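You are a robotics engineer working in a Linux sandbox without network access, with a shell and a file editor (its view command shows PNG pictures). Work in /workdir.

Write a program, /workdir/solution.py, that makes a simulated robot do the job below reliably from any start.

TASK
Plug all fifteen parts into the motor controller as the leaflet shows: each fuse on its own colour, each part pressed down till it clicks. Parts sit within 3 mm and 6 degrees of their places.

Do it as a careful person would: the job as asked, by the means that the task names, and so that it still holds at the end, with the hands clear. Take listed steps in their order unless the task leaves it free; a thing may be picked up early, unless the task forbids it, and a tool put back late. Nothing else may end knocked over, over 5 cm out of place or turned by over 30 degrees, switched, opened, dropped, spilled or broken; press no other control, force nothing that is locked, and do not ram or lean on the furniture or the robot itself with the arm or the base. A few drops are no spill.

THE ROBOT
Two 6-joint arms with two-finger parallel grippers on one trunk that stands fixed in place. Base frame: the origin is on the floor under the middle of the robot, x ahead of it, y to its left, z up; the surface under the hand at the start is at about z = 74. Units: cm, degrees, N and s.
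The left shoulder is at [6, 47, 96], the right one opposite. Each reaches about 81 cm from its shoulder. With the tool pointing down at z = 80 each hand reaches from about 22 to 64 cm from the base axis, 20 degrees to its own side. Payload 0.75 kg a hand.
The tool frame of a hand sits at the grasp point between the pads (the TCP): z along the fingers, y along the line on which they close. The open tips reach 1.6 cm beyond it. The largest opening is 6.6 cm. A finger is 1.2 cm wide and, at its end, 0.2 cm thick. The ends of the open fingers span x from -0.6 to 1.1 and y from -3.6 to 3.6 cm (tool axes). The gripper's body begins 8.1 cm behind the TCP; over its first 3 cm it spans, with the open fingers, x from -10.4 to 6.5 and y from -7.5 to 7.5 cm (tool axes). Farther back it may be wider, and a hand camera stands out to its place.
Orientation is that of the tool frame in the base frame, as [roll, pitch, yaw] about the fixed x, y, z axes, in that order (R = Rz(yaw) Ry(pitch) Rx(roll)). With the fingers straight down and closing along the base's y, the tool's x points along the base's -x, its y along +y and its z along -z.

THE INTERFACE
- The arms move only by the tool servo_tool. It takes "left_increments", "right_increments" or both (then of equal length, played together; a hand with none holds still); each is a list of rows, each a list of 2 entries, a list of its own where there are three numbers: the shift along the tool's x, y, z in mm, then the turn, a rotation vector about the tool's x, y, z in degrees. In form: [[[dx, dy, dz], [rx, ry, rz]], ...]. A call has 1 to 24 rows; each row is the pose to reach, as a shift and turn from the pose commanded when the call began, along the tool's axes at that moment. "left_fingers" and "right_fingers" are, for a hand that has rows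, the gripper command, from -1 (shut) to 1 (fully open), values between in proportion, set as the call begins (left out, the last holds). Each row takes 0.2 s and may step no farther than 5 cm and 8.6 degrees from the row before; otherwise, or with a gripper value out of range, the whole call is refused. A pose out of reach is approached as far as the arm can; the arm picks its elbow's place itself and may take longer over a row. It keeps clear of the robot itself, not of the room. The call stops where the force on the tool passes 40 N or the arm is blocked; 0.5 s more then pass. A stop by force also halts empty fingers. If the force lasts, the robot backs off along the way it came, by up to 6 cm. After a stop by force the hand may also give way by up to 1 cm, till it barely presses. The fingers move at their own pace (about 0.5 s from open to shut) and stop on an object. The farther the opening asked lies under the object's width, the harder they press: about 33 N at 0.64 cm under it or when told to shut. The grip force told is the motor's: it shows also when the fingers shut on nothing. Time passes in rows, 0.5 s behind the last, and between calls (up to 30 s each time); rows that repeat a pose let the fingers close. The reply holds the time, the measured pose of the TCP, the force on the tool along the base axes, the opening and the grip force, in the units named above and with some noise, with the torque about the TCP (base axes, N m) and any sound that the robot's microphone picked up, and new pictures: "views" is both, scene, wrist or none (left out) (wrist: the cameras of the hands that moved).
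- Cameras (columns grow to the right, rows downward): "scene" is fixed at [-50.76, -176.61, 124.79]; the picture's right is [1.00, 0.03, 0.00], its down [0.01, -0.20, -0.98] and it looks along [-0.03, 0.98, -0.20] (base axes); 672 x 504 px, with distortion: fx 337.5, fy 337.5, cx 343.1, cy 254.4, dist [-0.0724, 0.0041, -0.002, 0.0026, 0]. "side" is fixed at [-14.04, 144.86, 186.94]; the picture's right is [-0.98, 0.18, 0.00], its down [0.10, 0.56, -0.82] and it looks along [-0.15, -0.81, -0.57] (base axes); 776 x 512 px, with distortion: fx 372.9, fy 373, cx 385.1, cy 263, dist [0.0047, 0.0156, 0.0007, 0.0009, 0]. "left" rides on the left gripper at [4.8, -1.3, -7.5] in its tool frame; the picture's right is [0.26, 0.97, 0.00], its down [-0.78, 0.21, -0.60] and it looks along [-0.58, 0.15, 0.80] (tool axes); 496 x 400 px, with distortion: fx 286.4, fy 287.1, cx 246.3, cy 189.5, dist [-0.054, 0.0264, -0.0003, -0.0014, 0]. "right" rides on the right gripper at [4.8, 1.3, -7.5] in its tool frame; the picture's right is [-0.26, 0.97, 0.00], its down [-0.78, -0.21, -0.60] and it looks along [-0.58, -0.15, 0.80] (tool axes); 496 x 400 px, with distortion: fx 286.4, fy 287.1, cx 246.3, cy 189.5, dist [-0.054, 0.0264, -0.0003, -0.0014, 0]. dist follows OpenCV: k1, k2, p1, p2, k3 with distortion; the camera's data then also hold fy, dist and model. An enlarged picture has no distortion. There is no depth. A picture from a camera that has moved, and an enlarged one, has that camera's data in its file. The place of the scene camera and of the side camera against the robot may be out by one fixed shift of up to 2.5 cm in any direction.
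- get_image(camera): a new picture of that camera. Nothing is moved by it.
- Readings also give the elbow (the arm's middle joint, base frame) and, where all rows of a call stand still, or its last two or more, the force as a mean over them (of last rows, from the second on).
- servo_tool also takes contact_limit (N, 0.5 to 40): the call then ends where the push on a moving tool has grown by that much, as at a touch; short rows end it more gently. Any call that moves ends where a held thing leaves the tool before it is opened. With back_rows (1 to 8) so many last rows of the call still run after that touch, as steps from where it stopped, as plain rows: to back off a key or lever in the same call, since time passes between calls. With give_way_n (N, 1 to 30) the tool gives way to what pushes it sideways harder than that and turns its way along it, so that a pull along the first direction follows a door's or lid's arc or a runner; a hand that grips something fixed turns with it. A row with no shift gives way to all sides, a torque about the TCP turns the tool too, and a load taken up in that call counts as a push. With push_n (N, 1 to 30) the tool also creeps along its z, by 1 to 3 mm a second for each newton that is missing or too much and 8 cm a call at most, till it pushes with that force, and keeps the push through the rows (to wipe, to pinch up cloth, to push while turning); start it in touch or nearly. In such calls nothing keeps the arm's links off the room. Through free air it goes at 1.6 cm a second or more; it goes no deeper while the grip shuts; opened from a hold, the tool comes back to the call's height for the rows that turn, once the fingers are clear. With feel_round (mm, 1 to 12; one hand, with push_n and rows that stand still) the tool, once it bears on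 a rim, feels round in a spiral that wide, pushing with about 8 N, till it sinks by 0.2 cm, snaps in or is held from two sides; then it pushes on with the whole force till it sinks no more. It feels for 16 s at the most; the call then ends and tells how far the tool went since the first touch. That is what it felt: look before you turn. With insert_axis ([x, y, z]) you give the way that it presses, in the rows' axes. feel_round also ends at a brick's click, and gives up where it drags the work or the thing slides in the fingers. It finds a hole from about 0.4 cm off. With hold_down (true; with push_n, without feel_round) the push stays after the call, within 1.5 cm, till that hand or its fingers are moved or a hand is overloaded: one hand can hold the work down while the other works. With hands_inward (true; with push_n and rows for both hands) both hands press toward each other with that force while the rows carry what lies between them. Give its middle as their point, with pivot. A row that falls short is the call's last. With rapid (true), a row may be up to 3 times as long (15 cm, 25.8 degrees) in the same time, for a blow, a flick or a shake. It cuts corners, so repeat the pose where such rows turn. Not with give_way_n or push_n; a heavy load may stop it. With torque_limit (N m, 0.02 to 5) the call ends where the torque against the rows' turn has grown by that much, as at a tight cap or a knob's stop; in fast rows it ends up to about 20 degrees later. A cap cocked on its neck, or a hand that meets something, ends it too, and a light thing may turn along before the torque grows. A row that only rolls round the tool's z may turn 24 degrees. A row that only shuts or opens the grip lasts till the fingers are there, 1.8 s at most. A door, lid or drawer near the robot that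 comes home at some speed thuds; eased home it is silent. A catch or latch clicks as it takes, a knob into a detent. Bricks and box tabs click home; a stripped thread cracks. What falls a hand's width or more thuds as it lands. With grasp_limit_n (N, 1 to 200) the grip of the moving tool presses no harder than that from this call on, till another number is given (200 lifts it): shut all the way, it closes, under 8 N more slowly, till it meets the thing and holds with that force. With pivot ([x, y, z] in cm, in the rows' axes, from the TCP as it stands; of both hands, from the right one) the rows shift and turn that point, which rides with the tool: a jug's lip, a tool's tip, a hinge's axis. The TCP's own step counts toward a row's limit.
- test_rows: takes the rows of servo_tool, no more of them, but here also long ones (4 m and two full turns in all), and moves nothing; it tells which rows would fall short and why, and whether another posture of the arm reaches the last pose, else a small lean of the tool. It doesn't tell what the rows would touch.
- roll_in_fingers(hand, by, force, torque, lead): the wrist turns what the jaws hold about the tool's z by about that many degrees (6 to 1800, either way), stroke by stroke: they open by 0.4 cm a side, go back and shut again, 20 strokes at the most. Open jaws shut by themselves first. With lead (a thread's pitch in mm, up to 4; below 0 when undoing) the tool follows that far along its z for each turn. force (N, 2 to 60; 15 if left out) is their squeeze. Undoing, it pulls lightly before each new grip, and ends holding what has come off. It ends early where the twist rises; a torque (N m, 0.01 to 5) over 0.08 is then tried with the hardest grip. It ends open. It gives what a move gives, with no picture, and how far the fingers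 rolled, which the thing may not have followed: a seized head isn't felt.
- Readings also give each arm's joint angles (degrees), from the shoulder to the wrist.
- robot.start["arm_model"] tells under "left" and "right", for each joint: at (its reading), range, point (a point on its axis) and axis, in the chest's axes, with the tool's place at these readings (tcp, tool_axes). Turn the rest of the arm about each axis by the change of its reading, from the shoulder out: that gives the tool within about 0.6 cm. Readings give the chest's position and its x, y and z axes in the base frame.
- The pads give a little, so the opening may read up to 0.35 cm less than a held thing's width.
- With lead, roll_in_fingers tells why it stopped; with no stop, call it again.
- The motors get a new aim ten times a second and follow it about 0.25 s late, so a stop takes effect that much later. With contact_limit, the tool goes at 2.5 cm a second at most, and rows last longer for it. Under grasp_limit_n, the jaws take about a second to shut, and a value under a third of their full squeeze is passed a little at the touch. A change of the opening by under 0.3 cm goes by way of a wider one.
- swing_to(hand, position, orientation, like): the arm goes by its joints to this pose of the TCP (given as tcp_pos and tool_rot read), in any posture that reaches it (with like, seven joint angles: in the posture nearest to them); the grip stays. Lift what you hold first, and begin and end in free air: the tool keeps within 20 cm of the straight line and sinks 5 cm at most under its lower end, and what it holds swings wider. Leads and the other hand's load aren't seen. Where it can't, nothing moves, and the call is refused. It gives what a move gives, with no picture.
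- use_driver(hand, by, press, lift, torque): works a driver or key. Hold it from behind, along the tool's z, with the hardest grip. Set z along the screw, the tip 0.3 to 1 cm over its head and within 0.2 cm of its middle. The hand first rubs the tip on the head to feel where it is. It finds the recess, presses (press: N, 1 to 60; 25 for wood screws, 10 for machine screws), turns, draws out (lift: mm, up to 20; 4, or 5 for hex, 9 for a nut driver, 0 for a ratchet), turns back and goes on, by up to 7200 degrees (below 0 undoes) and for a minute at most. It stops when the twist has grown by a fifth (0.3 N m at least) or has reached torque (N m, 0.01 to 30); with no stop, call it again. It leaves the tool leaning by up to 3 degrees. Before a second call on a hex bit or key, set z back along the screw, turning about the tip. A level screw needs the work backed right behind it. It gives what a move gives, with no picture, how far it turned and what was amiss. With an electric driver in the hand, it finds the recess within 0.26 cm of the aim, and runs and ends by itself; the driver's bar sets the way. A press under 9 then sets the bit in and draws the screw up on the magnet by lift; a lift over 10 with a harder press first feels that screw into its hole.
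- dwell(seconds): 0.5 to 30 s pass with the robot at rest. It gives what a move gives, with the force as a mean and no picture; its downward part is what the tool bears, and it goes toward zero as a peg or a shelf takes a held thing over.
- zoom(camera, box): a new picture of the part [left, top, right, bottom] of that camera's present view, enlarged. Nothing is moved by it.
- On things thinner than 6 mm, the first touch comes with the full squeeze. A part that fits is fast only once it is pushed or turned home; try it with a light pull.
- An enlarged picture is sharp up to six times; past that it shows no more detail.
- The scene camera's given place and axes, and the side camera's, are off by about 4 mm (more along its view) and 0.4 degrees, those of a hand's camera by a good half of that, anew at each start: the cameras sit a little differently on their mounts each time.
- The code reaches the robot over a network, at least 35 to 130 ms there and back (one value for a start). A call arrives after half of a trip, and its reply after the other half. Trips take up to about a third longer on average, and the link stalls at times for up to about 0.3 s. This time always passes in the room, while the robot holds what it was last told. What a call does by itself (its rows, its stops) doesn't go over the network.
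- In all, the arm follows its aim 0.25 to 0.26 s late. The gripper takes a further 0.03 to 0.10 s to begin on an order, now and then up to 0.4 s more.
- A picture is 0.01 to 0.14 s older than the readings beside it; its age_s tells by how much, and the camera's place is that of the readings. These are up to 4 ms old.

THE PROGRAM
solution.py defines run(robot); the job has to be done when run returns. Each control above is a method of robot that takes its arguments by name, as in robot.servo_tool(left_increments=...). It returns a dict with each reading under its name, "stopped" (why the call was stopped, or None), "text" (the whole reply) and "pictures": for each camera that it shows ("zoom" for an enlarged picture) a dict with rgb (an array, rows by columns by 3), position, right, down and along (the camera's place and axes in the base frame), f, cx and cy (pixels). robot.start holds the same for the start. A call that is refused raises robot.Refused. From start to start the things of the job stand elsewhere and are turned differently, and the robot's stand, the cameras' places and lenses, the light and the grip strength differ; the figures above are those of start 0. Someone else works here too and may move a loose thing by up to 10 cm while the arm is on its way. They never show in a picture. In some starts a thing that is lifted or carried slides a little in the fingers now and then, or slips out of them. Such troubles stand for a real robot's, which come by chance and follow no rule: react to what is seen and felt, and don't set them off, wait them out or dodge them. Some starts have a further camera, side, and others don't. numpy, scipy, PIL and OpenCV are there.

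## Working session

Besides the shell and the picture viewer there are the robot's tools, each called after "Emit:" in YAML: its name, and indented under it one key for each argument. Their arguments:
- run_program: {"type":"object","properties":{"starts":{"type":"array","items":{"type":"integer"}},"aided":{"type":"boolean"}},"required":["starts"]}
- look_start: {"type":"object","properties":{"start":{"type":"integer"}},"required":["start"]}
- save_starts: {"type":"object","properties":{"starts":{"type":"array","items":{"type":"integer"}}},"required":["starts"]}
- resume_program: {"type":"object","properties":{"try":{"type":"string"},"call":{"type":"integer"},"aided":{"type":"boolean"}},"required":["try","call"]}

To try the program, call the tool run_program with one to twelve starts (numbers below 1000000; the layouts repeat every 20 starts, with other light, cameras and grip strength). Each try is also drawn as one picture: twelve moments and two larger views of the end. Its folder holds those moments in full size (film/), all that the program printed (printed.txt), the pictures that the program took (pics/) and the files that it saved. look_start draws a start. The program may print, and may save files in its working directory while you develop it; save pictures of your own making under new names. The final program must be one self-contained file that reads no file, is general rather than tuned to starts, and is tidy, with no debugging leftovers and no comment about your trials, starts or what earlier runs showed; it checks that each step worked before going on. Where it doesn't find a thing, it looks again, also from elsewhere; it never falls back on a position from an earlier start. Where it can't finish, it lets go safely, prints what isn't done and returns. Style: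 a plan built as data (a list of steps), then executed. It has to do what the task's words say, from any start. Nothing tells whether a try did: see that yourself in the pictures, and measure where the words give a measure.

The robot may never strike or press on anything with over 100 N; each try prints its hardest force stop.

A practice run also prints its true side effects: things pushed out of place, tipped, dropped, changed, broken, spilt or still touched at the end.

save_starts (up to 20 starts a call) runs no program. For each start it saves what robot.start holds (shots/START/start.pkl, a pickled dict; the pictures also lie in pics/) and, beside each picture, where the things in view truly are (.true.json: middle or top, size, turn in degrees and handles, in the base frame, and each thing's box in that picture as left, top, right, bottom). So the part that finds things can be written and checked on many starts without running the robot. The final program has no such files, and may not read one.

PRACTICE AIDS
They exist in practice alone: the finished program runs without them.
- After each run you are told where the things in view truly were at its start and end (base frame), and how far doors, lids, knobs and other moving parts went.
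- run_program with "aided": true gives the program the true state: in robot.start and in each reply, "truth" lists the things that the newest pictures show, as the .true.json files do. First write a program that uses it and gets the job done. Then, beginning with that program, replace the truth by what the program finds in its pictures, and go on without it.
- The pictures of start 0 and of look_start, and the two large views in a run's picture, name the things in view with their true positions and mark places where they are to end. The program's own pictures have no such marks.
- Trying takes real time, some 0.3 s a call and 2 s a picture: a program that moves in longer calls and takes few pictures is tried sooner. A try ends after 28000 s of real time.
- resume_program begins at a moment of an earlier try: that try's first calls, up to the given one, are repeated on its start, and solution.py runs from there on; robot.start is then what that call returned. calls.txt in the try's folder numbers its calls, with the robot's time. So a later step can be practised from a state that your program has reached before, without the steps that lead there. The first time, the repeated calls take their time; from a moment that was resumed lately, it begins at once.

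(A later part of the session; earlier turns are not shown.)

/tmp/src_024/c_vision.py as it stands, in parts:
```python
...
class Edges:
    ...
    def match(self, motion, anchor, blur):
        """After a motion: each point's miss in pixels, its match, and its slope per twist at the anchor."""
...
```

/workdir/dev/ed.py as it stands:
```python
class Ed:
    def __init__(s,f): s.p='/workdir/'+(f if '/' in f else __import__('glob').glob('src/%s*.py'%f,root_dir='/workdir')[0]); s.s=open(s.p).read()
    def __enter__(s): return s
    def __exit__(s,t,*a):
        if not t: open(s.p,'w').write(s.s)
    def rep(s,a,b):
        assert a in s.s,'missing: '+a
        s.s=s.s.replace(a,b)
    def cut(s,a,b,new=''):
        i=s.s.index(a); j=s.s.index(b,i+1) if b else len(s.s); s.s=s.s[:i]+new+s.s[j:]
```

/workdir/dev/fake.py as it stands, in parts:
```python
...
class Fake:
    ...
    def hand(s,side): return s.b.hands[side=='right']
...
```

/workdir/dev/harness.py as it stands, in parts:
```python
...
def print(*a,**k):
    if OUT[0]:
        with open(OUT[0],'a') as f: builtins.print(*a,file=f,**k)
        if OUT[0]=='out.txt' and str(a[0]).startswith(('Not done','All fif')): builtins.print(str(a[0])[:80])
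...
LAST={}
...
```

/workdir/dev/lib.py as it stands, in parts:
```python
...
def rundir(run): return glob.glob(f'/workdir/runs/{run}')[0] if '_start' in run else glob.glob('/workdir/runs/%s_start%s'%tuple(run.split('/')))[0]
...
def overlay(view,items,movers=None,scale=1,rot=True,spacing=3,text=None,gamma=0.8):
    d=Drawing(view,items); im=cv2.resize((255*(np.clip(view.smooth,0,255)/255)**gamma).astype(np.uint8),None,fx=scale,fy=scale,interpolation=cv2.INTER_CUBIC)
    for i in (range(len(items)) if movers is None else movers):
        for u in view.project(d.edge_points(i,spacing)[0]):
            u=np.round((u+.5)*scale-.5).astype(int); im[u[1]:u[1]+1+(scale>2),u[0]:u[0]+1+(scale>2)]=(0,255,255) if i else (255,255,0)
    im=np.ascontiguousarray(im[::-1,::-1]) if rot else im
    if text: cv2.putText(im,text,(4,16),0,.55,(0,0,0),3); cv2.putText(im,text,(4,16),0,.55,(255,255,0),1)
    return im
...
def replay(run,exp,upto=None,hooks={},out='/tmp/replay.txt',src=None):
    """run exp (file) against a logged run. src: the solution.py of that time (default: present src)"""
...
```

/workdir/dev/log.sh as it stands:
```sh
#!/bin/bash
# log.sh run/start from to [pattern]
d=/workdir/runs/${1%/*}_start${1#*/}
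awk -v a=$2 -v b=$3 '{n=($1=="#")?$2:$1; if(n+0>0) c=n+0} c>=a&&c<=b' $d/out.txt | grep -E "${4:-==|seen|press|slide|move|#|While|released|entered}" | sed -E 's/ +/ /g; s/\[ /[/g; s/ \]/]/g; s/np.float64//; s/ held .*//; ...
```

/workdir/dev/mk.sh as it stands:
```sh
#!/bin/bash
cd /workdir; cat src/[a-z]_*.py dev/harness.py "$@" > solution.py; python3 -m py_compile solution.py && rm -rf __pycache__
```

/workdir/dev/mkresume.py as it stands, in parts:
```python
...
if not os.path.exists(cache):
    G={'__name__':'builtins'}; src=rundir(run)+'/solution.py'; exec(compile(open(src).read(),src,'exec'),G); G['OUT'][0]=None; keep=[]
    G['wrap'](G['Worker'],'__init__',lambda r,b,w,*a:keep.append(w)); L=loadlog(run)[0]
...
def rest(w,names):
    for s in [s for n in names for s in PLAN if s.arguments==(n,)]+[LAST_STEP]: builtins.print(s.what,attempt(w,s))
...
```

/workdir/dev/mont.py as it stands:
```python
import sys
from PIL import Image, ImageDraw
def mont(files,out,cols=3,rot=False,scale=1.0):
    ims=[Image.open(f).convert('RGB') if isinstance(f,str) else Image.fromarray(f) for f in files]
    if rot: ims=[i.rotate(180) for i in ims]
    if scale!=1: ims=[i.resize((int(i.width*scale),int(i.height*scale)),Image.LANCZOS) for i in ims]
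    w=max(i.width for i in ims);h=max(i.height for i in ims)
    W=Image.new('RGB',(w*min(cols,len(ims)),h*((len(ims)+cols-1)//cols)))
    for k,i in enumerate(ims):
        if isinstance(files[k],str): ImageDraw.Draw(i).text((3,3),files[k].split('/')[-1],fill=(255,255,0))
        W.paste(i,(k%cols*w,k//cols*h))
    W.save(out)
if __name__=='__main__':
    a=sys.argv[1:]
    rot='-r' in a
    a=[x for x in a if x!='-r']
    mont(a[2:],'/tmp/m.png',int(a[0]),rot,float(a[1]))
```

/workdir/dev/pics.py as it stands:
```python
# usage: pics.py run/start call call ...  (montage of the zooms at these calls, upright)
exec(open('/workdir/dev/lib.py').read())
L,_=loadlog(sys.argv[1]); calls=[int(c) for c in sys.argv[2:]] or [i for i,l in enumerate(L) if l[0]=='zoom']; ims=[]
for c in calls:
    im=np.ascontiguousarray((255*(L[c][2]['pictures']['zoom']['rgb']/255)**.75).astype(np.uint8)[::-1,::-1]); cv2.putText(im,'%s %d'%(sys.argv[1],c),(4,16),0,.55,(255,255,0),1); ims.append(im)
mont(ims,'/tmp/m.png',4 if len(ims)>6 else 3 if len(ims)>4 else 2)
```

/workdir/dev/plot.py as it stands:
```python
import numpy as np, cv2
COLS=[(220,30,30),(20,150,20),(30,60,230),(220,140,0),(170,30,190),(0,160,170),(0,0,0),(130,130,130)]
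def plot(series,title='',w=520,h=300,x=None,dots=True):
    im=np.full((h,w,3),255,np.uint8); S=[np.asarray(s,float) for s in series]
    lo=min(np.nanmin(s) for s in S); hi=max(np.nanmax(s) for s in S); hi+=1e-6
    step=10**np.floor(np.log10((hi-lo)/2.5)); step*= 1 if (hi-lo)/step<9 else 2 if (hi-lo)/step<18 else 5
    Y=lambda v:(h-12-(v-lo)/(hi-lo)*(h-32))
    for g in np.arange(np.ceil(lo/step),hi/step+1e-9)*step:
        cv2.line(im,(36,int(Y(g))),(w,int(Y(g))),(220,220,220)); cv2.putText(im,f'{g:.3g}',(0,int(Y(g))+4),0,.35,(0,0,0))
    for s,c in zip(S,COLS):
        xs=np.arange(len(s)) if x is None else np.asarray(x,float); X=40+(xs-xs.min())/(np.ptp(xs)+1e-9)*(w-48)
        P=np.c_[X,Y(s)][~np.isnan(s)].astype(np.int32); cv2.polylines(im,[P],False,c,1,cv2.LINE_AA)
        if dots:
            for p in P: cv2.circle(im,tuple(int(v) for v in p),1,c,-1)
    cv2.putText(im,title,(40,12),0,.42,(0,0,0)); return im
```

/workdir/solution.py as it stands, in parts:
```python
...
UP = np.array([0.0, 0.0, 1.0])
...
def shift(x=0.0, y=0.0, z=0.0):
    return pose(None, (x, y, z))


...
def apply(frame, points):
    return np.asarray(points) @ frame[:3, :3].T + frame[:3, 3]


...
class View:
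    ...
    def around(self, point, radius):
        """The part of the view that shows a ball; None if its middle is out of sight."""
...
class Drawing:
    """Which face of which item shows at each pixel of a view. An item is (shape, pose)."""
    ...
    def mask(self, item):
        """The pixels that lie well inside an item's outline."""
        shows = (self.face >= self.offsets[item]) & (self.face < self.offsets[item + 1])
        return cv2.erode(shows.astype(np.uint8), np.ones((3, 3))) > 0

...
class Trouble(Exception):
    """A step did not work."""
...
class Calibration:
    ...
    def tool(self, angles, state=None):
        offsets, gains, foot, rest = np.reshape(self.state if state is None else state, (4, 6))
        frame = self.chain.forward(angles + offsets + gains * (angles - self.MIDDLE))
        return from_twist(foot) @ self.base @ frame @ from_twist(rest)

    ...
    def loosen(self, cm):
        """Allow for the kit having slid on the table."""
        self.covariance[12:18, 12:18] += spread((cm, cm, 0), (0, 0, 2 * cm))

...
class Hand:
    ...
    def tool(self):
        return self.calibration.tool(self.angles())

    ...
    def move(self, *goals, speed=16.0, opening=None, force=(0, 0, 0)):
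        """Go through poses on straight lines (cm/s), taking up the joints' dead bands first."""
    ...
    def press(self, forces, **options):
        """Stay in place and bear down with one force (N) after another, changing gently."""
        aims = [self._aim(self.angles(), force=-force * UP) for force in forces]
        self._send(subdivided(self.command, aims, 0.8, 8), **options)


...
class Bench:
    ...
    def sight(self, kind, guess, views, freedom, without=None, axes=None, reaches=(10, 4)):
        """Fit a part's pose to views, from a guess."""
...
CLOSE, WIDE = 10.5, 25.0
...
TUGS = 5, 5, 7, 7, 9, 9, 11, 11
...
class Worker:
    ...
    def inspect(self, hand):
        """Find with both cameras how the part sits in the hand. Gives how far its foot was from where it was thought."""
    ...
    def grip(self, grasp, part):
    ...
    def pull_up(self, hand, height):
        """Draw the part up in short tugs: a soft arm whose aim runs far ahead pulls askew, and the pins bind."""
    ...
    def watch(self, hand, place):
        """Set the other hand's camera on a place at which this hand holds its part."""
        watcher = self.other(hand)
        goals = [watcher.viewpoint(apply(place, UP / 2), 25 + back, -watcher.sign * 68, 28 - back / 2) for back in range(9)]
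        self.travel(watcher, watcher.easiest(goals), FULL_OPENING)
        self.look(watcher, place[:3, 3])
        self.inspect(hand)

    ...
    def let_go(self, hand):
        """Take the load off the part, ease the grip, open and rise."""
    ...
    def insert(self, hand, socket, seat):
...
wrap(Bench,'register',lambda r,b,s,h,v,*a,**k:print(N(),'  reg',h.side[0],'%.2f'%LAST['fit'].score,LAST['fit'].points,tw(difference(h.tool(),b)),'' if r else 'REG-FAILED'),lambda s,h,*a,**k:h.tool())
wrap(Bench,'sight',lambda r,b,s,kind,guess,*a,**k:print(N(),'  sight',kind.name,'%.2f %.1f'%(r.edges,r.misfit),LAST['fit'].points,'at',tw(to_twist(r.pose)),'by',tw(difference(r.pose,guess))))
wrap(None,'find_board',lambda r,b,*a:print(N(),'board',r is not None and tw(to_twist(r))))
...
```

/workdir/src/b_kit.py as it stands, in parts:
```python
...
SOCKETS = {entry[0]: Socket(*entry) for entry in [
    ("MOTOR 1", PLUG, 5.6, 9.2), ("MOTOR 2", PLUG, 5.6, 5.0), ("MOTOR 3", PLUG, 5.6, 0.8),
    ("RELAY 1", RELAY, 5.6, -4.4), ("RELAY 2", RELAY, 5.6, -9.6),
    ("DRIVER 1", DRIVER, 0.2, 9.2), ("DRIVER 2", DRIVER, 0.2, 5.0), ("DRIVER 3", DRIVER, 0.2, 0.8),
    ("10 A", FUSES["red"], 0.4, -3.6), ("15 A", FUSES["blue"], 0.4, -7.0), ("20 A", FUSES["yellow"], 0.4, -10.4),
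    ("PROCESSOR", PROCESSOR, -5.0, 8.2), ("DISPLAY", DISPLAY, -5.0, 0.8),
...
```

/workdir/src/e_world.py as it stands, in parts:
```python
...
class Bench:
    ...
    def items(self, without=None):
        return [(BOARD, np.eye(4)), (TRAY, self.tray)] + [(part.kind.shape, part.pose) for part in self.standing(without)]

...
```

```bash
cd /workdir && grep -v '^ ' runs/030_start17/out.txt | sed -E 's/ +/ /g; s/\[ /[/g' | grep -v "press l 0" | cut -c1-160; python3 dev/pics.py 030/17
```

```text
1 press l 1.5 {'opening': 0, 'grasp_limit_n': 4} went [0.01 0.07 0. 0.16 -0.14 0.04] F [2.2, -1.7, -0.2] op 1.15 8.3
t 84.1
2 press l 1.5 {} went [-0.02 0.02 -0.02 0.08 0.06 -0.08] F [-0.8, 2.3, 0.1] op 1.15 8.2
t 85.1
3 press l 1.5 {'grasp_limit_n': 200} went [-0. -0. -0.01 0.07 0.07 0.04] F [-2.7, 2.3, -0.8] op 1.12 24.0
t 86.0
7 move l [0.74 21.81 2.06] miss [0. -0.13 0.06 -0.21 0. -0.24] F [-8.5, 4.9, 5.5] op 2.77 0.1
8 press l 1.5 {'opening': 0, 'grasp_limit_n': 4} went [0.13 0.23 -0. 0.19 -0.08 0.14] F [2.0, 0.3, 0.8] op 1.19 7.1
t 91.4
9 press l 1.5 {} went [0.02 -0.01 0.02 -0.08 -0.08 0.07] F [1.5, -2.3, 0.1] op 1.19 4.6
t 92.4
10 press l 1.5 {'grasp_limit_n': 200} went [-0.02 0.01 -0.01 0.08 0.07 -0.07] F [-0.2, 0.4, 0.0] op 1.12 23.3
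t 93.3
14 move l [0.69 22.12 2.02] miss [-0.05 -0.18 0.02 -0.23 -0.02 -0.31] F [-8.7, 5.3, 5.6] op 2.81 0.1
15 press l 1.5 {'opening': 0, 'grasp_limit_n': 4} went [-0.02 0.02 -0.04 0.35 0.05 -0.27] F [3.6, -1.3, -1.2] op 1.19 0.2
t 98.4
16 press l 1.5 {} went [0. -0. 0. 0.06 0.02 -0.08] F [1.2, -1.0, -0.1] op 1.15 8.0
t 99.4
17 press l 1.5 {'grasp_limit_n': 200} went [-0.01 -0. 0. 0.01 0.08 0.01] F [-2.5, 1.5, -0.3] op 1.12 23.9
t 100.3
21 move l [0.87 21.78 2.04] miss [0.03 -0.09 0.03 -0.02 -0.03 -0.17] F [-8.6, 5.8, 5.9] op 2.77 0.0
22 press l 1.5 {'opening': 0, 'grasp_limit_n': 4} went [0.07 0.26 -0.03 0.25 0.21 0.27] F [-6.0, 4.1, 0.9] op 1.22 1.2
t 105.3
23 press l 1.5 {} went [-0.02 0.02 -0.02 0.15 0.1 -0.04] F [-1.3, 1.1, -0.5] op 1.15 5.2
t 106.8
24 press l 1.5 {'grasp_limit_n': 200} went [0.02 0. 0.02 -0.01 -0.1 0.01] F [2.8, -2.2, -0.1] op 1.12 23.9
t 107.8
28 move l [0.73 22.13 2.17] miss [0.09 -0.24 0.17 -0.05 -0.13 -0.15] F [-6.3, 3.3, 4.8] op 2.77 0.1
29 press l 1.5 {'opening': 0, 'grasp_limit_n': 4} went [-0.04 0.01 -0.05 0.11 0.16 -0.07] F [1.6, -0.6, 0.1] op 1.15 8.0
t 113.0
30 press l 1.5 {} went [0.01 0.01 0.02 0.18 -0.01 -0.11] F [-2.1, 2.7, 0.8] op 1.15 8.0
t 114.0
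31 press l 1.5 {'grasp_limit_n': 200} went [-0.02 -0. -0.01 0.07 0.09 -0.09] F [-2.2, 2.3, -0.7] op 1.12 23.7
t 115.0
35 move l [0.79 21.77 2.04] miss [0.05 -0.05 0.04 -0.12 0.14 -0.17] F [-9.2, 6.6, 6.6] op 2.77 0.1
36 press l 1.5 {'opening': 0, 'grasp_limit_n': 4} went [0.11 0.28 -0.07 0.34 0.15 0.01] F [-0.4, 1.2, -0.3] op 1.19 6.5
t 120.2
37 press l 1.5 {} went [0. 0.01 -0. -0.12 0.09 0.07] F [-4.9, 3.5, 0.0] op 1.15 4.3
t 121.2
38 press l 1.5 {'grasp_limit_n': 200} went [0.02 -0. 0.02 0.11 0.01 -0.03] F [-1.2, 1.5, 1.1] op 1.12 23.9
t 122.2
42 move l [1.02 22.01 2.23] miss [0.28 -0.11 0.22 -0.17 -0.17 -0.03] F [-6.3, 4.3, 5.2] op 2.77 0.2
43 press l 1.5 {'opening': 0, 'grasp_limit_n': 4} went [-0.06 0.06 -0.1 0.14 0.24 0.05] F [-3.8, 2.9, 0.5] op 1.22 0.7
t 127.2
44 press l 1.5 {} went [0.07 0. 0.03 -0.13 -0.19 0.1 ] F [3.3, -3.0, -0.1] op 1.15 8.4
t 128.2
45 press l 1.5 {'grasp_limit_n': 200} went [-0.04 0.02 -0.04 0.11 0.17 0.03] F [-2.7, 2.4, 0.1] op 1.12 24.0
t 129.2
47 move l [1.04 22.06 2.5 ] miss [0.05 -0.03 0.26 0.16 -0.22 0.08] F [-1.5, 1.4, -9.4] op 1.12 23.7 held [1.15 22.07 -0.84 -0.3 -1.28 -0.07]
48 move l [1.06 22.04 2.68] miss [0.02 -0.02 0.08 0.08 0.11 -0.02] F [2.2, -0.6, -12.3] op 1.12 24.1 held [1.16 22.05 -0.65 -0.22 -1.17 -0.09]
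49 move l [1.42 21.77 3.74] miss [0.36 -0.27 0.96 -0.44 -0.97 0. ] F [0.9, 0.3, -7.3] op 1.12 24.1 held [1.58 21.76 0.41 -0.66 -2.15 -0.09]
```

```bash
cd /workdir && python3 - <<'EOF'
import glob,re,collections
R=collections.defaultdict(list); G=collections.defaultdict(list)
for d in sorted(glob.glob('runs/02[456]_start*')):
    on=0
    for l in open(d+'/out.txt'):
        m=re.match(r'\d+\s+find (.*?) (\{.*\}) (\S+)',l)
        if m: R[m[1]+m[2]].append(m[3])
        if '==' in l: on=2
        m=re.match(r'(\d+)\s+sight (.*?) (\d\.\d+) (\d+\.\d) ',l)
        if m and on: on-=1; G[m[2]].append('%s/%s'%(m[3][1:],m[4])+('@%s:%s'%(d[5:],m[1]) if float(m[4])>3 else ''))
for k,v in R.items(): print(k,' '.join(v))
for k,v in G.items(): print(k,' '.join(v[-24:]))
EOF
```

```text
relay{} -0.68 -0.68 0.52 0.40 -0.69 -0.69 0.42 0.48 -0.92 -0.92 0.48 0.38 -0.92 -0.92 0.52 0.44 -0.89 -0.89 0.55 0.56 -0.96 -0.96 0.41 0.47 -0.92 -0.92 0.47 0.38 -0.89 -0.89 0.44 0.53 -0.92 -0.92 0.56 0.54 -0.97 -0.97 0.40 0.48 -0.92 -0.92 0.48 0.38 -0.88 -0.88 0.43 0.53
display{} -0.59 0.67 -0.55 0.67 -0.63 0.68 -0.57 0.68 -0.65 0.70 -0.53 0.70 -0.54 0.64 -0.52 0.72 -0.60 0.71 -0.54 0.70 -0.56 0.65 -0.53 0.69
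processor{} 0.59 0.59 0.63 0.61 0.55 0.61 0.62 0.60 0.55 0.62 0.60 0.61
driver{} -0.28 -0.28 -0.28 0.57 0.42 0.46 -0.31 -0.31 -0.31 0.43 0.41 0.55 -0.59 -0.59 -0.59 0.54 0.41 0.41 -0.29 -0.29 -0.29 0.57 0.48 0.38 -0.28 -0.28 -0.28 0.59 0.43 0.52 -0.31 -0.31 -0.31 0.57 0.43 0.40 -0.36 -0.36 -0.36 0.52 0.42 0.38 -0.30 -0.30 -0.30 0.57 0.47 0.39 -0.32 -0.32 -0.32 0.61 0.48 0.48 -0.23 -0.23 -0.23 0.56 0.46 0.40 -0.36 -0.36 -0.36 0.52 0.44 0.38 -0.18 -0.18 -0.18 0.48 0.58 0.38
terminal plug{} 0.89 0.86 0.87 0.89 0.88 0.89 0.90 0.86 0.89 0.88 0.89 0.90 0.86 0.87 0.87 0.88 0.90 0.91 0.88 0.88 0.89 0.89 0.87 0.90 0.87 0.88 0.89 0.87 0.90 0.91 0.88 0.87 0.89 0.88 0.89 0.89
red fuse{} 0.63 0.66 0.68 0.64 0.56 0.65 0.65 0.65 0.58 0.63 0.65 0.65
blue fuse{} 0.52 0.58 0.45 0.50 0.45 0.36 0.49 0.43 0.49 0.39 0.48 0.41
yellow fuse{} 0.36 0.45 0.27 0.49 0.42 0.37 0.40 0.41 0.43 0.38 0.39 0.37
knob{} 0.76 -1.00 0.71 0.79 -1.00 0.71 0.82 -0.66 0.72 0.74 -1.00 0.75 0.73 -1.00 0.75 0.74 -0.79 0.75 0.75 -1.00 0.68 0.79 -0.64 0.70 0.75 -1.00 0.76 0.72 -0.72 0.73 0.77 -1.00 0.70 0.76 -0.65 0.70
relay{'anyhow': True} 0.41 0.33
yellow fuse{'anyhow': True} 0.56 0.43 0.46 0.37
terminal plug .88/0.7 .83/0.6 .85/0.4 .80/0.4 .87/0.5 .87/0.6 .88/0.8 .80/0.7 .91/0.3 .86/0.6 .86/0.8 .82/0.7 .84/0.4 .88/0.5 .91/0.3 .85/0.6 .88/0.8 .81/0.9 .92/0.3 .81/0.5 .88/1.0 .80/0.8 .85/0.4 .81/0.5
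relay .85/1.7 .94/1.4 .78/1.2 .72/1.6 .85/1.2 .84/1.2 .70/1.7 .74/1.5 .97/0.7 .97/0.6 .90/2.0 .82/2.9 .80/1.5 .92/1.4 .79/2.0 .73/1.6 .78/1.2 .92/1.4 .86/1.3 .72/1.9 .84/1.1 .90/1.1 .75/1.5 .73/1.5
driver .72/0.9 .72/0.8 .72/1.1 .62/0.8 .73/1.0 .68/1.0 .71/1.0 .65/1.0 .65/1.3 .65/0.9 .64/1.0 .61/0.8 .68/0.8 .64/1.0 .66/0.9 .70/1.0 .70/0.8 .62/0.8 .72/0.9 .64/0.9 .67/0.8 .62/0.9 .66/1.1 .63/0.9
processor .69/1.1 .66/1.3 .45/1.7 .44/2.0 .72/1.3 .64/1.1 .47/1.5 .41/2.3 .67/1.2 .63/1.2 .47/1.7 .45/2.0
display .79/0.8 .76/1.0 .79/0.8 .76/0.9 .80/0.9 .73/1.0
red fuse .75/1.3 .57/3.2@026_start18:259 .66/1.8 .58/3.2@026_start19:229 .66/1.5 .63/2.9
blue fuse .77/1.5 .61/3.1@026_start18:289 .71/1.6 .54/3.3@026_start19:265 .68/2.4 .63/4.1@026_start20:298
yellow fuse .63/2.2 .55/4.2@026_start18:322 .61/2.6 .52/5.5@026_start19:301 .67/2.0 .59/4.3@026_start19:325 .60/2.5 .56/5.0@026_start20:337 .70/1.6 .59/4.9@026_start20:361
knob .72/0.8 .74/0.6 .86/0.3 .75/0.4 .71/0.7 .67/0.7 .83/0.4 .78/0.4 .67/0.8 .66/0.7 .83/0.4 .77/0.4
```

```bash
cd /workdir && cat > /tmp/col.py <<'EOF'
exec(open('/workdir/dev/lib.py').read())
ims=[]; out=[]
for run in ['026/19','026/20']:
    S={}
    def insp(G,r,b,s,kind,guess,views,*a,**k):
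        n=G['N']()
        if ('fuse' in kind.name or kind.name in('processor',)) and r.edges>.4 and r.merit>S.get((n,kind.name),(-9,))[0]:
            S[n,kind.name]=(r.merit,kind,r,[(v.around(apply(r.pose,kind.middle),kind.radius+1),[(kind.shape,r.pose)]+s.items(a[1] if len(a)>1 else None)+v.foreground) for v in views])
    replay(run,None,upto=400,hooks={'sight':insp},src=rundir(run)+'/solution.py')
    for (n,name),(m,kind,r,vs) in S.items():
        for c,it in vs:
            if not c: continue
            d=Drawing(c,it); mask=d.mask(0); s=''
            for col in sorted({c_ for _,c_ in kind.faces if c_}):
                sel=np.array([c_==col for _,c_ in kind.faces]+[False]*(len(d.colours)-len(kind.faces)))[d.face]; sel=cv2.erode(sel.astype(np.uint8),np.ones((3,3)))>0
                if sel.sum()>15: s+=' %s:%s n%d'%(col,np.round((np.median(c.smooth[sel],0)-d.sheen)/d.gain).astype(int),sel.sum())
            if 'yellow' in name or 'blue' in name: print(run,n,name,'%.2f %.1f'%(r.edges,r.misfit),'gain',d.gain,'sheen',d.sheen.round(),s)
            if run=='026/19' and 'yellow' in name: ims.append(cv2.resize(overlay(c,it,[0],scale=2,text=str(n)),(300,300)))
mont(ims[:24],'/tmp/m.png',6)
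EOF
python3 /tmp/col.py | sed -E 's/ +/ /g; s/\[ /[/g' | grep -E "yellow" | cut -c1-210 | head -50
```

```text
026/19 26 yellow fuse 0.68 3.5 gain [0.96 0.98 1.05] sheen [14. 6. 8.] (134, 98, 10):[125 82 21] n86 (192, 154, 35):[205 163 27] n99
026/19 26 yellow fuse 0.68 3.5 gain [1.07 1.12 1.21] sheen [11. 4. 6.] (134, 98, 10):[109 64 9] n313 (192, 154, 35):[208 161 44] n26
026/19 299 yellow fuse 0.61 2.6 gain [0.89 0.87 0.93] sheen [12. 5. 6.] (134, 98, 10):[146 99 19] n220 (192, 154, 35):[195 156 28] n204
026/19 301 yellow fuse 0.52 5.5 gain [0.72 0.68 0.75] sheen [6. 1. 2.] (134, 98, 10):[131 85 20] n561 (192, 154, 35):[126 103 34] n315
026/19 315 yellow fuse 0.76 2.4 gain [1.04 1.05 1.12] sheen [16. 7. 9.] (134, 98, 10):[136 90 22] n111 (192, 154, 35):[199 159 32] n101
026/19 315 yellow fuse 0.76 2.4 gain [1.05 1.1 1.17] sheen [13. 5. 7.] (134, 98, 10):[121 74 10] n353 (192, 154, 35):[209 165 30] n57
026/19 321 yellow fuse 0.65 2.7 gain [0.99 1. 1.07] sheen [17. 7. 9.] (134, 98, 10):[134 90 13] n507 (192, 154, 35):[200 161 20] n975
026/19 321 yellow fuse 0.65 2.7 gain [1.08 1.13 1.21] sheen [14. 6. 7.] (134, 98, 10):[124 76 11] n2397 (192, 154, 35):[208 164 20] n714
026/19 323 yellow fuse 0.67 2.0 gain [0.86 0.84 0.89] sheen [12. 4. 6.] (134, 98, 10):[144 97 18] n185 (192, 154, 35):[188 150 28] n211
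026/19 325 yellow fuse 0.59 4.3 gain [0.76 0.73 0.79] sheen [7. 2. 3.] (134, 98, 10):[140 91 18] n460 (192, 154, 35):[133 108 32] n360
026/19 333 yellow fuse 0.77 5.8 gain [0.8 0.68 0.79] sheen [-9. -4. -5.] (48, 60, 44):[79 94 51] n67 (134, 98, 10):[134 114 17] n1208 (192, 154, 35):[70 57 28] n624
026/19 333 yellow fuse 0.77 5.8 gain [0.86 0.84 0.99] sheen [-0. -2. -2.] (48, 60, 44):[51 63 47] n1191 (134, 98, 10):[76 63 12] n1442
026/19 336 yellow fuse 0.73 6.0 gain [0.9 0.73 0.87] sheen [-11. -4. -6.] (48, 60, 44):[64 67 39] n96 (134, 98, 10):[129 113 16] n1192 (192, 154, 35):[70 60 29] n605
026/19 336 yellow fuse 0.73 6.0 gain [0.9 0.87 1.04] sheen [-3. -3. -3.] (48, 60, 44):[54 59 42] n1199 (134, 98, 10):[76 63 12] n1444
026/19 340 yellow fuse 0.71 6.0 gain [0.88 0.69 0.84] sheen [-11. -4. -6.] (48, 60, 44):[69 84 55] n55 (134, 98, 10):[124 111 15] n1139 (192, 154, 35):[73 65 33] n592
026/19 340 yellow fuse 0.71 6.0 gain [0.81 0.78 0.93] sheen [-4. -4. -3.] (48, 60, 44):[31 44 26] n1029 (134, 98, 10):[67 56 8] n1327
026/19 343 yellow fuse 0.71 6.2 gain [0.84 0.65 0.8 ] sheen [-10. -3. -6.] (48, 60, 44):[69 80 54] n45 (134, 98, 10):[126 113 14] n1157 (192, 154, 35):[73 64 32] n592
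026/19 343 yellow fuse 0.71 6.2 gain [0.75 0.72 0.86] sheen [-4. -3. -3.] (48, 60, 44):[29 41 25] n924 (134, 98, 10):[63 52 8] n1321
026/19 346 yellow fuse 0.72 6.1 gain [0.84 0.66 0.81] sheen [-10. -4. -6.] (48, 60, 44):[69 82 54] n50 (134, 98, 10):[124 112 14] n1130 (192, 154, 35):[75 67 32] n616
026/19 346 yellow fuse 0.72 6.1 gain [0.83 0.8 0.95] sheen [-5. -4. -4.] (48, 60, 44):[31 43 27] n882 (134, 98, 10):[66 54 9] n1309
026/19 349 yellow fuse 0.60 6.9 gain [0.87 0.67 0.83] sheen [-11. -4. -6.] (134, 98, 10):[121 109 14] n1107 (192, 154, 35):[74 66 31] n563
026/19 349 yellow fuse 0.60 6.9 gain [0.81 0.77 0.93] sheen [-5. -4. -4.] (48, 60, 44):[29 37 23] n443 (134, 98, 10):[65 53 8] n1360
026/19 356 yellow fuse 0.75 2.4 gain [0.92 0.92 1.08] sheen [-1. -1. -1.] (134, 98, 10):[92 72 5] n3936 (192, 154, 35):[187 148 44] n399
026/19 356 yellow fuse 0.75 2.4 gain [0.93 0.8 0.92] sheen [-8. -0. -3.] (134, 98, 10):[143 121 14] n1198 (192, 154, 35):[194 166 37] n1110
026/20 26 yellow fuse 0.70 4.0 gain [0.85 0.88 0.97] sheen [13. 6. 8.] (134, 98, 10):[117 76 19] n100 (192, 154, 35):[208 168 28] n91
026/20 26 yellow fuse 0.70 4.0 gain [0.9 0.95 1.05] sheen [9. 3. 5.] (134, 98, 10):[102 59 8] n328 (192, 154, 35):[210 164 48] n25
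026/20 335 yellow fuse 0.60 2.5 gain [0.72 0.72 0.79] sheen [10. 4. 6.] (134, 98, 10):[146 100 17] n262 (192, 154, 35):[198 160 24] n286
026/20 337 yellow fuse 0.56 5.0 gain [0.66 0.65 0.74] sheen [6. 1. 2.] (134, 98, 10):[131 85 19] n553 (192, 154, 35):[129 104 32] n328
026/20 351 yellow fuse 0.72 3.1 gain [0.92 0.95 1.04] sheen [15. 6. 9.] (134, 98, 10):[120 80 15] n76 (192, 154, 35):[201 162 25] n117
026/20 351 yellow fuse 0.72 3.1 gain [0.97 1.02 1.13] sheen [12. 5. 7.] (134, 98, 10):[108 66 9] n373 (192, 154, 35):[211 167 32] n92
026/20 357 yellow fuse 0.63 3.2 gain [0.81 0.83 0.91] sheen [14. 6. 8.] (134, 98, 10):[129 87 11] n472 (192, 154, 35):[203 164 18] n948
026/20 357 yellow fuse 0.63 3.2 gain [0.9 0.95 1.05] sheen [11. 5. 6.] (134, 98, 10):[113 68 10] n2240 (192, 154, 35):[211 167 20] n714
026/20 359 yellow fuse 0.70 1.6 gain [0.73 0.73 0.8 ] sheen [9. 3. 5.] (134, 98, 10):[141 95 17] n209 (192, 154, 35):[196 157 26] n244
026/20 361 yellow fuse 0.59 4.9 gain [0.62 0.62 0.7 ] sheen [6. 1. 2.] (134, 98, 10):[127 81 16] n427 (192, 154, 35):[126 102 33] n375
026/20 369 yellow fuse 0.77 3.7 gain [0.57 0.53 0.62] sheen [-6. -3. -4.] (48, 60, 44):[73 90 54] n101 (134, 98, 10):[140 113 18] n1306 (192, 154, 35):[72 59 31] n563
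026/20 369 yellow fuse 0.77 3.7 gain [0.76 0.74 0.81] sheen [1. -1. -1.] (48, 60, 44):[51 64 46] n1210 (134, 98, 10):[97 78 8] n1691
026/20 372 yellow fuse 0.75 4.4 gain [0.64 0.56 0.68] sheen [-8. -3. -5.] (48, 60, 44):[61 79 45] n73 (134, 98, 10):[117 99 13] n1178 (192, 154, 35):[71 60 32] n572
026/20 372 yellow fuse 0.75 4.4 gain [0.76 0.73 0.82] sheen [-1. -2. -2.] (48, 60, 44):[45 59 38] n1160 (134, 98, 10):[91 75 8] n1744
026/20 376 yellow fuse 0.76 4.3 gain [0.69 0.58 0.72] sheen [-9. -3. -5.] (48, 60, 44):[59 67 43] n79 (134, 98, 10):[124 106 14] n1199 (192, 154, 35):[70 61 32] n571
026/20 376 yellow fuse 0.76 4.3 gain [0.63 0.59 0.68] sheen [-2. -2. -2.] (48, 60, 44):[40 54 33] n1173 (134, 98, 10):[88 72 7] n1687
026/20 379 yellow fuse 0.74 4.5 gain [0.58 0.5 0.61] sheen [-7. -3. -5.] (48, 60, 44):[57 63 43] n52 (134, 98, 10):[126 106 14] n1230 (192, 154, 35):[71 61 31] n554
026/20 379 yellow fuse 0.74 4.5 gain [0.74 0.7 0.82] sheen [-3. -3. -3.] (48, 60, 44):[38 50 31] n936 (134, 98, 10):[90 73 8] n1777
026/20 382 yellow fuse 0.71 4.5 gain [0.64 0.54 0.67] sheen [-8. -3. -5.] (48, 60, 44):[56 64 42] n45 (134, 98, 10):[123 106 14] n1200 (192, 154, 35):[71 61 31] n531
026/20 382 yellow fuse 0.71 4.5 gain [0.62 0.58 0.67] sheen [-3. -2. -2.] (48, 60, 44):[40 51 33] n899 (134, 98, 10):[89 72 8] n1738
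026/20 385 yellow fuse 0.70 5.3 gain [0.59 0.5 0.61] sheen [-8. -3. -5.] (134, 98, 10):[123 105 13] n1255 (192, 154, 35):[68 58 27] n537
026/20 385 yellow fuse 0.70 5.3 gain [0.65 0.62 0.71] sheen [-3. -3. -3.] (48, 60, 44):[42 47 32] n406 (134, 98, 10):[82 66 8] n1807
026/20 392 yellow fuse 0.77 1.5 gain [0.7 0.69 0.77] sheen [1. -0. -0.] (134, 98, 10):[108 84 4] n4069 (192, 154, 35):[202 158 42] n347
026/20 392 yellow fuse 0.77 1.5 gain [0.62 0.57 0.66] sheen [-5. -0. -2.] (134, 98, 10):[149 119 14] n1345 (192, 154, 35):[216 178 35] n1050
```

View /tmp/m.png

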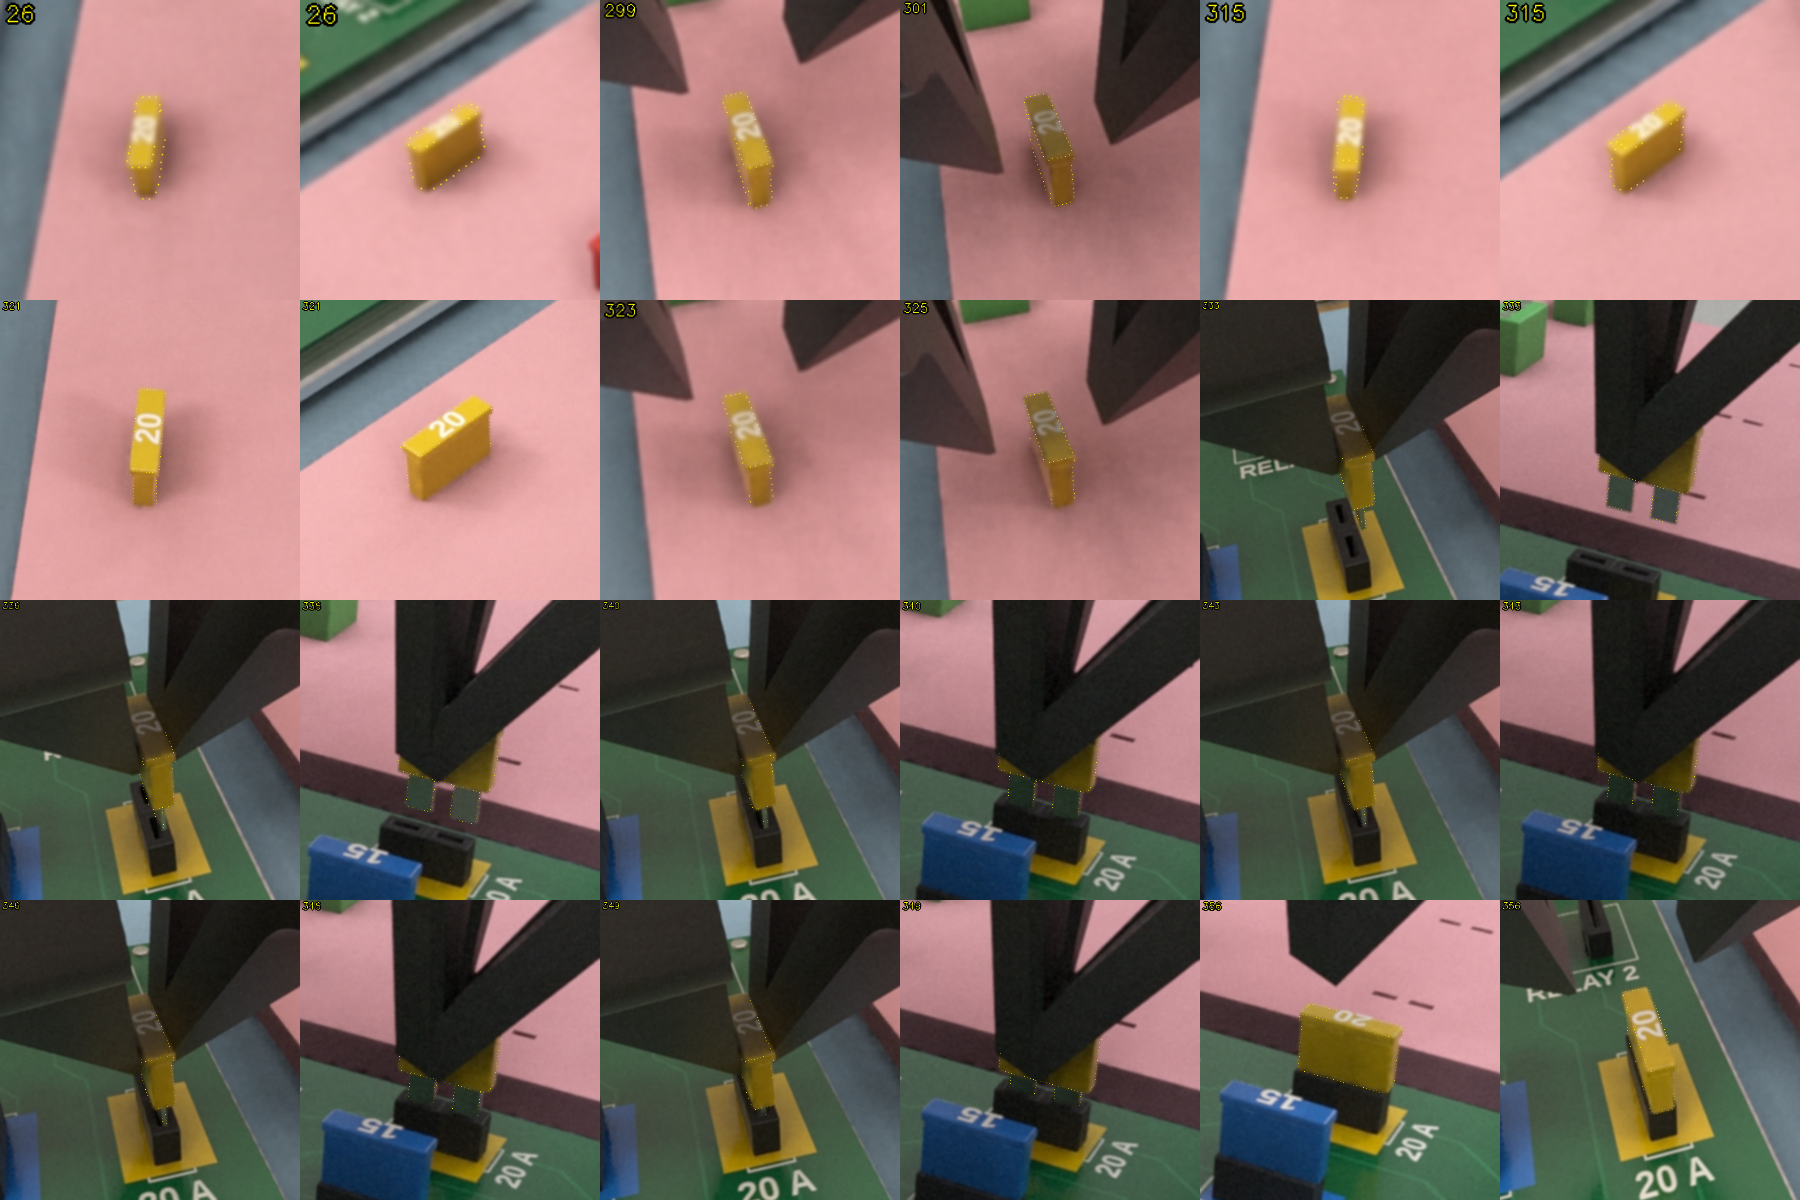

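```bash
cd /workdir && python3 - <<'EOF'
import sys; sys.path.insert(0,'/workdir/dev')
from ed import Ed
with Ed('b') as e:
    e.rep('((134, 98, 10), (192, 154, 35))','((128, 86, 13), (196, 157, 30))')
with Ed('g') as e:
    e.cut('    def pull_up(', '    def watch(', '''    def pull_up(self, hand, height):
        """Draw the part up in short tugs: a soft arm whose aim runs far ahead pulls askew, and the pins bind."""
        kind, goal = hand.part.kind, hand.tool()[2, 3] + height
        for each in self.hands:
            each.calibration.loosen(0.05)
        for lead, force in TUGS:
            hand.move(shift(z=lead) @ hand.tool(), speed=3 * lead, force=force * UP)
            if hand.tool()[2, 3] > goal:
                return
        self.let_go(hand)
        raise Trouble(f"the {kind.name} is stuck")

''')
    e.rep('TUGS = 5, 5, 7, 7, 9, 9, 11, 11','TUGS = (0.5, 4), (0.3, 5), (0.1, 7), (0.5, 5), (0.1, 9), (0.3, 9), (0.1, 11)')
    e.rep('''for span, height in ((WIDE, 0.8), (14.5, 0)):''','''for span, least_merit, height in ((WIDE, 0.15, 0.8), (14.5, -0.15, 0)):''')
    e.rep('if sighting.merit < 0.15:','if sighting.merit < least_merit:')
    e.rep('''        hand.press([1.5] * 3, opening=0, grasp_limit_n=200)
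''','''        hand.press([1.5] * 4, opening=0, grasp_limit_n=4)
        hand.press([1.5] * 2, grasp_limit_n=200)
''')
    e.rep('''    def grip(self, grasp, part):
''','''    def grip(self, grasp, part):
        """Come down on a part by sight. The fingers first close slowly, so as not to drive its pins into the foam."""
''')
    e.rep('mouth[2, 3] + 0.4 - hand','mouth[2, 3] + 0.2 - hand')
    e.rep('self.pull_up(move.grasp.hand, 1.1)','self.pull_up(move.grasp.hand, 0.85)')
    e.rep('self.pull_up(hand, 1.5)','self.pull_up(hand, 1.2)')
    e.rep('''            if part.clicked:
                return
            self.inspect(hand)''','''            if part.clicked:
                return hand.press([min(force + 3, 26)] * 2)
            self.inspect(hand)''')
EOF
dev/log.sh 025/18 150 185 'move|press|#|While|==|released|seen' | tail -22; grep -n "def \|class " runs/025_start18/solution.py | sed -n '/class Part/,+3p'; sed -n '/^class Part/,/def /p' runs/025_start18/solution.py
```

```text
156 > seen mm [-2.3 2.3 17.] rot [3.2 5.8 0.5] slip [0.5 1.5 -3.4 -3.8 3.6 3.9]
157 move r [4.94 0.69 4.09] miss [-0.18 0.06 -0.07 0.11 0.3 -0.07] F [1.9, 1.7, 4.0] op 2.32 26.1
159 > seen mm [-2.3 1.5 4.2] rot [-0.3 -0.3 -0.1] slip [0.1 -0.1 0. 0.3 -0.2 -0.3]
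160 move r [5.25 0.77 3.72] miss [0.05 0.1 0.21 0.09 -0.19 -0.1] F [-12.4, -11.0, 6.8] op 2.32 26.2
163 > seen mm [0.2 0.8 0.2] rot [-0.1 0.3 -0.2] slip [0.2 -0.1 -0.1 -0. 0.5 0.]
166 > seen mm [-0.1 0.3 -1.2] rot [-0.4 -0. -0.1] slip [-0.1 -0.2 -0.1 0.3 -0. -0.3]
167 press r 10 went [-0.03 -0. -0.03 -0.17 0.24 -0.02] F [-8.3, -9.2, 5.3] op 2.3 25.6
169 > seen mm [-0.3 0.3 -1.3] rot [-0.4 -0.4 -0.1] slip [-0.2 -0.1 0.1 0.1 -0.7 -0.1]
170 press r 17 went [-0.02 -0.04 -0.27 -0.39 0.19 0.05] F [6.7, 9.4, -0.9] op 2.3 26.3
172 > seen mm [-0.9 -0.2 -3.5] rot [-1.1 -1. -0.1] slip [-0.1 -0.3 0. 0.4 -0.6 -0.4]
 # 173 servo_tool t 212.1 | heard: snap
173 press r 21 went [-0.1 -0.09 -0.32 -0.14 0.15 -0.11] F [8.1, 10.0, -1.7] op 2.3 25.8
174 press r -2 went [-0.01 0.02 -0.01 0.01 -0.19 0.09] F [10.6, 12.3, -9.0] op 2.3 25.6
175 press r -2 {'grasp_limit_n': 1} went [0.01 0.03 0.02 -0.05 -0.02 0.24] F [0.1, -0.4, -4.1] op 2.37 2.2
176 press r -2 {'opening': 3.97} went [-0.04 0.08 0.05 -0.08 -0.13 0.21] F [-3.8, -4.2, -2.4] op 3.98 0.1
177 move r [5.05 0.75 5.48] miss [0.03 -0.01 0.01 -0.04 0.03 0.02] F [14.3, 14.4, -10.1] op 3.98 0.1
179 released [0.9 -0.3 1.7 -0.6 -7.5 0.5]
179 == RELAY 1 t 218 l 0 25 [-6. 26.] -> mat [0. 0. 0.] c16
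180 move r [-11.71 -25.96 10.21] miss [0.29 0.04 0.21 0.05 -0.55 -0.06] F [9.5, 4.2, -5.0] op 3.98 0.1
181 move l [-5.96 25.55 4.29] miss [0.01 -0.01 0.09 -0.22 -0.01 0.07] F [1.6, -1.6, 5.1] op 4.3 0.0
183 move l [-5.99 25.57 2.42] miss [-0.09 0.02 -0.08 -0.05 0.14 -0.15] F [-9.2, 4.9, 4.6] op 4.3 0.1
185 move l [-6.08 25.58 1.73] miss [-0.16 0.07 -0.07 0.13 0.05 0.23] F [-8.7, 4.5, 4.6] op 4.3 0.0
911:class Part:
918:    def middle(self):
923:class Sighting:
930:    def merit(self):
class Part:
    """A part that has been seen. It has no pose while it is held, and a socket once it has clicked."""
    kind: Kind
    pose: np.ndarray
    socket: Socket = None
    strayed: bool = False

    def middle(self):
```

```bash
cd /workdir && cat > dev/r1.py <<'EOF'
def go(w):
    LAST['place']=SOCKETS['MOTOR 3'].seat
    rest(w,['MOTOR 3'])
EOF
python3 dev/mkresume.py 025/18 179 dev/r1.py
```

```text
end
```

Emit:
resume_program:
  try: "025_start18"
  call: 179

```text
start 18: the program ran to its end; ended at 245 s after 22 calls; force stops 0; side effects: none; picture: runs/031_start18/film.png
truly, at the start (base frame, cm): processor module middle [49.0, -24.3, 76.1], turned -90.0 degrees; display module middle [63.0, 24.5, 76.2], turned -90.0 degrees; driver module middle [56.0, 26.9, 76.4], turned -90.0 degrees; driver module middle [56.0, 21.6, 76.4], turned -90.0 degrees; driver module middle [56.0, 16.3, 76.4], turned -90.0 degrees; terminal plug middle [63.0, -17.3, 76.5], turned -90.0 degrees; terminal plug middle [63.0, -22.6, 76.5], turned -90.0 degrees; terminal plug middle [63.0, -27.9, 76.5], turned -90.0 degrees; plug-in relay middle [49.0, 25.0, 77.3], turned -90.0 degrees; plug-in relay middle [49.0, 17.5, 77.3], turned -90.0 degrees; red fuse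 middle [56.0, -22.6, 76.2], turned -90.0 degrees; blue fuse middle [56.0, -27.9, 76.2], turned -90.0 degrees; yellow fuse middle [56.0, -17.3, 76.2], turned -90.0 degrees; encoder knob middle [63.0, 17.0, 76.8], turned -90.0 degrees; encoder knob middle [49.0, -17.3, 76.8], turned -90.0 degrees; controller main board middle [55.0, -0.5, 76.7], turned -90.0 degrees
truly, at the end (base frame, cm): processor module middle [49.0, -24.3, 76.1], turned -90.0 degrees; display module middle [63.0, 24.5, 76.2], turned -90.0 degrees; driver module middle [56.0, 26.9, 76.4], turned -90.0 degrees; driver module middle [56.0, 21.6, 76.4], turned -90.0 degrees; driver module middle [56.0, 16.3, 76.4], turned -90.0 degrees; terminal plug middle [60.4, 8.8, 77.8], turned -89.0 degrees; terminal plug middle [60.4, 4.6, 77.8], turned -90.0 degrees; terminal plug middle [60.4, 0.3, 77.8], turned -89.0 degrees; plug-in relay middle [49.0, 25.0, 77.3], turned -90.0 degrees; plug-in relay middle [49.0, 17.5, 77.3], turned -90.0 degrees; red fuse middle [56.0, -22.6, 76.2], turned -90.0 degrees; blue fuse middle [56.0, -27.9, 76.2], turned -90.0 degrees; yellow fuse middle [56.0, -17.3, 76.2], turned -90.0 degrees; encoder knob middle [63.0, 17.0, 76.8], turned -90.0 degrees; encoder knob middle [49.0, -17.3, 76.8], turned -90.0 degrees; small black lid middle [46.8, 35.4, 75.8], turned -90.0 degrees
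plug a terminal plug into MOTOR 3 True
take the hands clear True
calls 23 real 52 cpu 2 clicks 0
```

```bash
cd /workdir && dev/log.sh 031/18 0 185 'move|press|#|While|==|released|seen|Error' | head -70
```

```text
1 move l [-11.96 26.05 10.07] miss [0.04 0.05 0.07 -0.06 -0.09 0.13] F [11.7, -6.0, -3.7] op 6.6 0.0
2 move r [5.18 0.56 5.84] miss [0.26 -0. 0.28 0.17 -0.3 -0.17] F [-7.6, -7.9, 5.6] op 3.98 0.0
4 move r [4.96 0.47 3.75] miss [-0.02 -0.11 -0.07 -0.38 0.03 0.02] F [3.2, 2.1, 3.8] op 3.98 0.0
6 move r [5.06 0.77 3.13] miss [-0.04 0.1 0.12 0.2 -0.05 0.07] F [-13.7, -14.9, 6.0] op 3.98 0.2
7 press r 1.5 {'opening': 0, 'grasp_limit_n': 4} went [-0.01 -0.08 -0.12 -0.12 -0.13 -0.2] F [10.3, 12.2, -0.5] op 2.37 5.8
8 press r 1.5 {'grasp_limit_n': 200} went [-0.03 -0.04 0.01 -0.08 0.14 -0.3] F [-1.8, -3.3, 0.7] op 2.3 24.9
9 move l [1.25 14.59 7.68] miss [-0.13 0.15 -0.06 0.25 0.22 -0.14] F [-16.0, 7.3, 1.0] op 6.6 0.0
12 > seen mm [-0.2 -0.7 1.8] rot [-1.3 -5.8 -0.2] slip [1.7 -0. -2.7 -1. 2. -0.6]
13 move r [5.33 0.64 3.02] miss [0.01 0.05 -0.06 -0.71 -0.19 0.32] F [-17.0, -15.5, 11.5] op 2.3 24.0
14 press r 16 went [-0. -0.02 -0.02 -0.24 -0.13 0.14] F [-1.3, -2.6, 14.8] op 2.3 24.3
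15 press r 1 went [-0.04 0.04 -0.02 -0.07 -0.05 -0.04] F [17.1, 16.7, 0.5] op 2.3 24.2
16 press r 1 {'grasp_limit_n': 1} went [-0. 0.01 0.01 -0.03 -0.1 -0.1] F [9.2, 7.8, -0.6] op 2.37 2.9
17 press r 1 {'opening': 3.97} went [0.01 -0.02 0. -0.06 0.03 -0.06] F [-5.3, -4.3, -0.7] op 3.98 0.1
18 move r [5.34 0.62 5.54] miss [0.04 -0.03 0.04 -0.26 -0.14 0.17] F [16.3, 15.5, -8.7] op 3.98 0.1
20 released [0.1 -0.2 0.8 -0.4 -0.5 0.6]
21 move l [-11.91 25.98 10.02] miss [0.09 -0.02 0.02 -0.08 -0.04 0.2] F [11.1, -4.8, -3.5] op 6.6 0.1
22 move r [-11.92 -25.96 10.13] miss [0.08 0.04 0.13 0.21 -0.49 -0.07] F [9.1, 4.0, -4.6] op 3.98 0.1
```

```bash
cd /workdir && dev/mk.sh && rm -rf /tmp/src_032 && cp -r src /tmp/src_032
```

```text
(no output)
```

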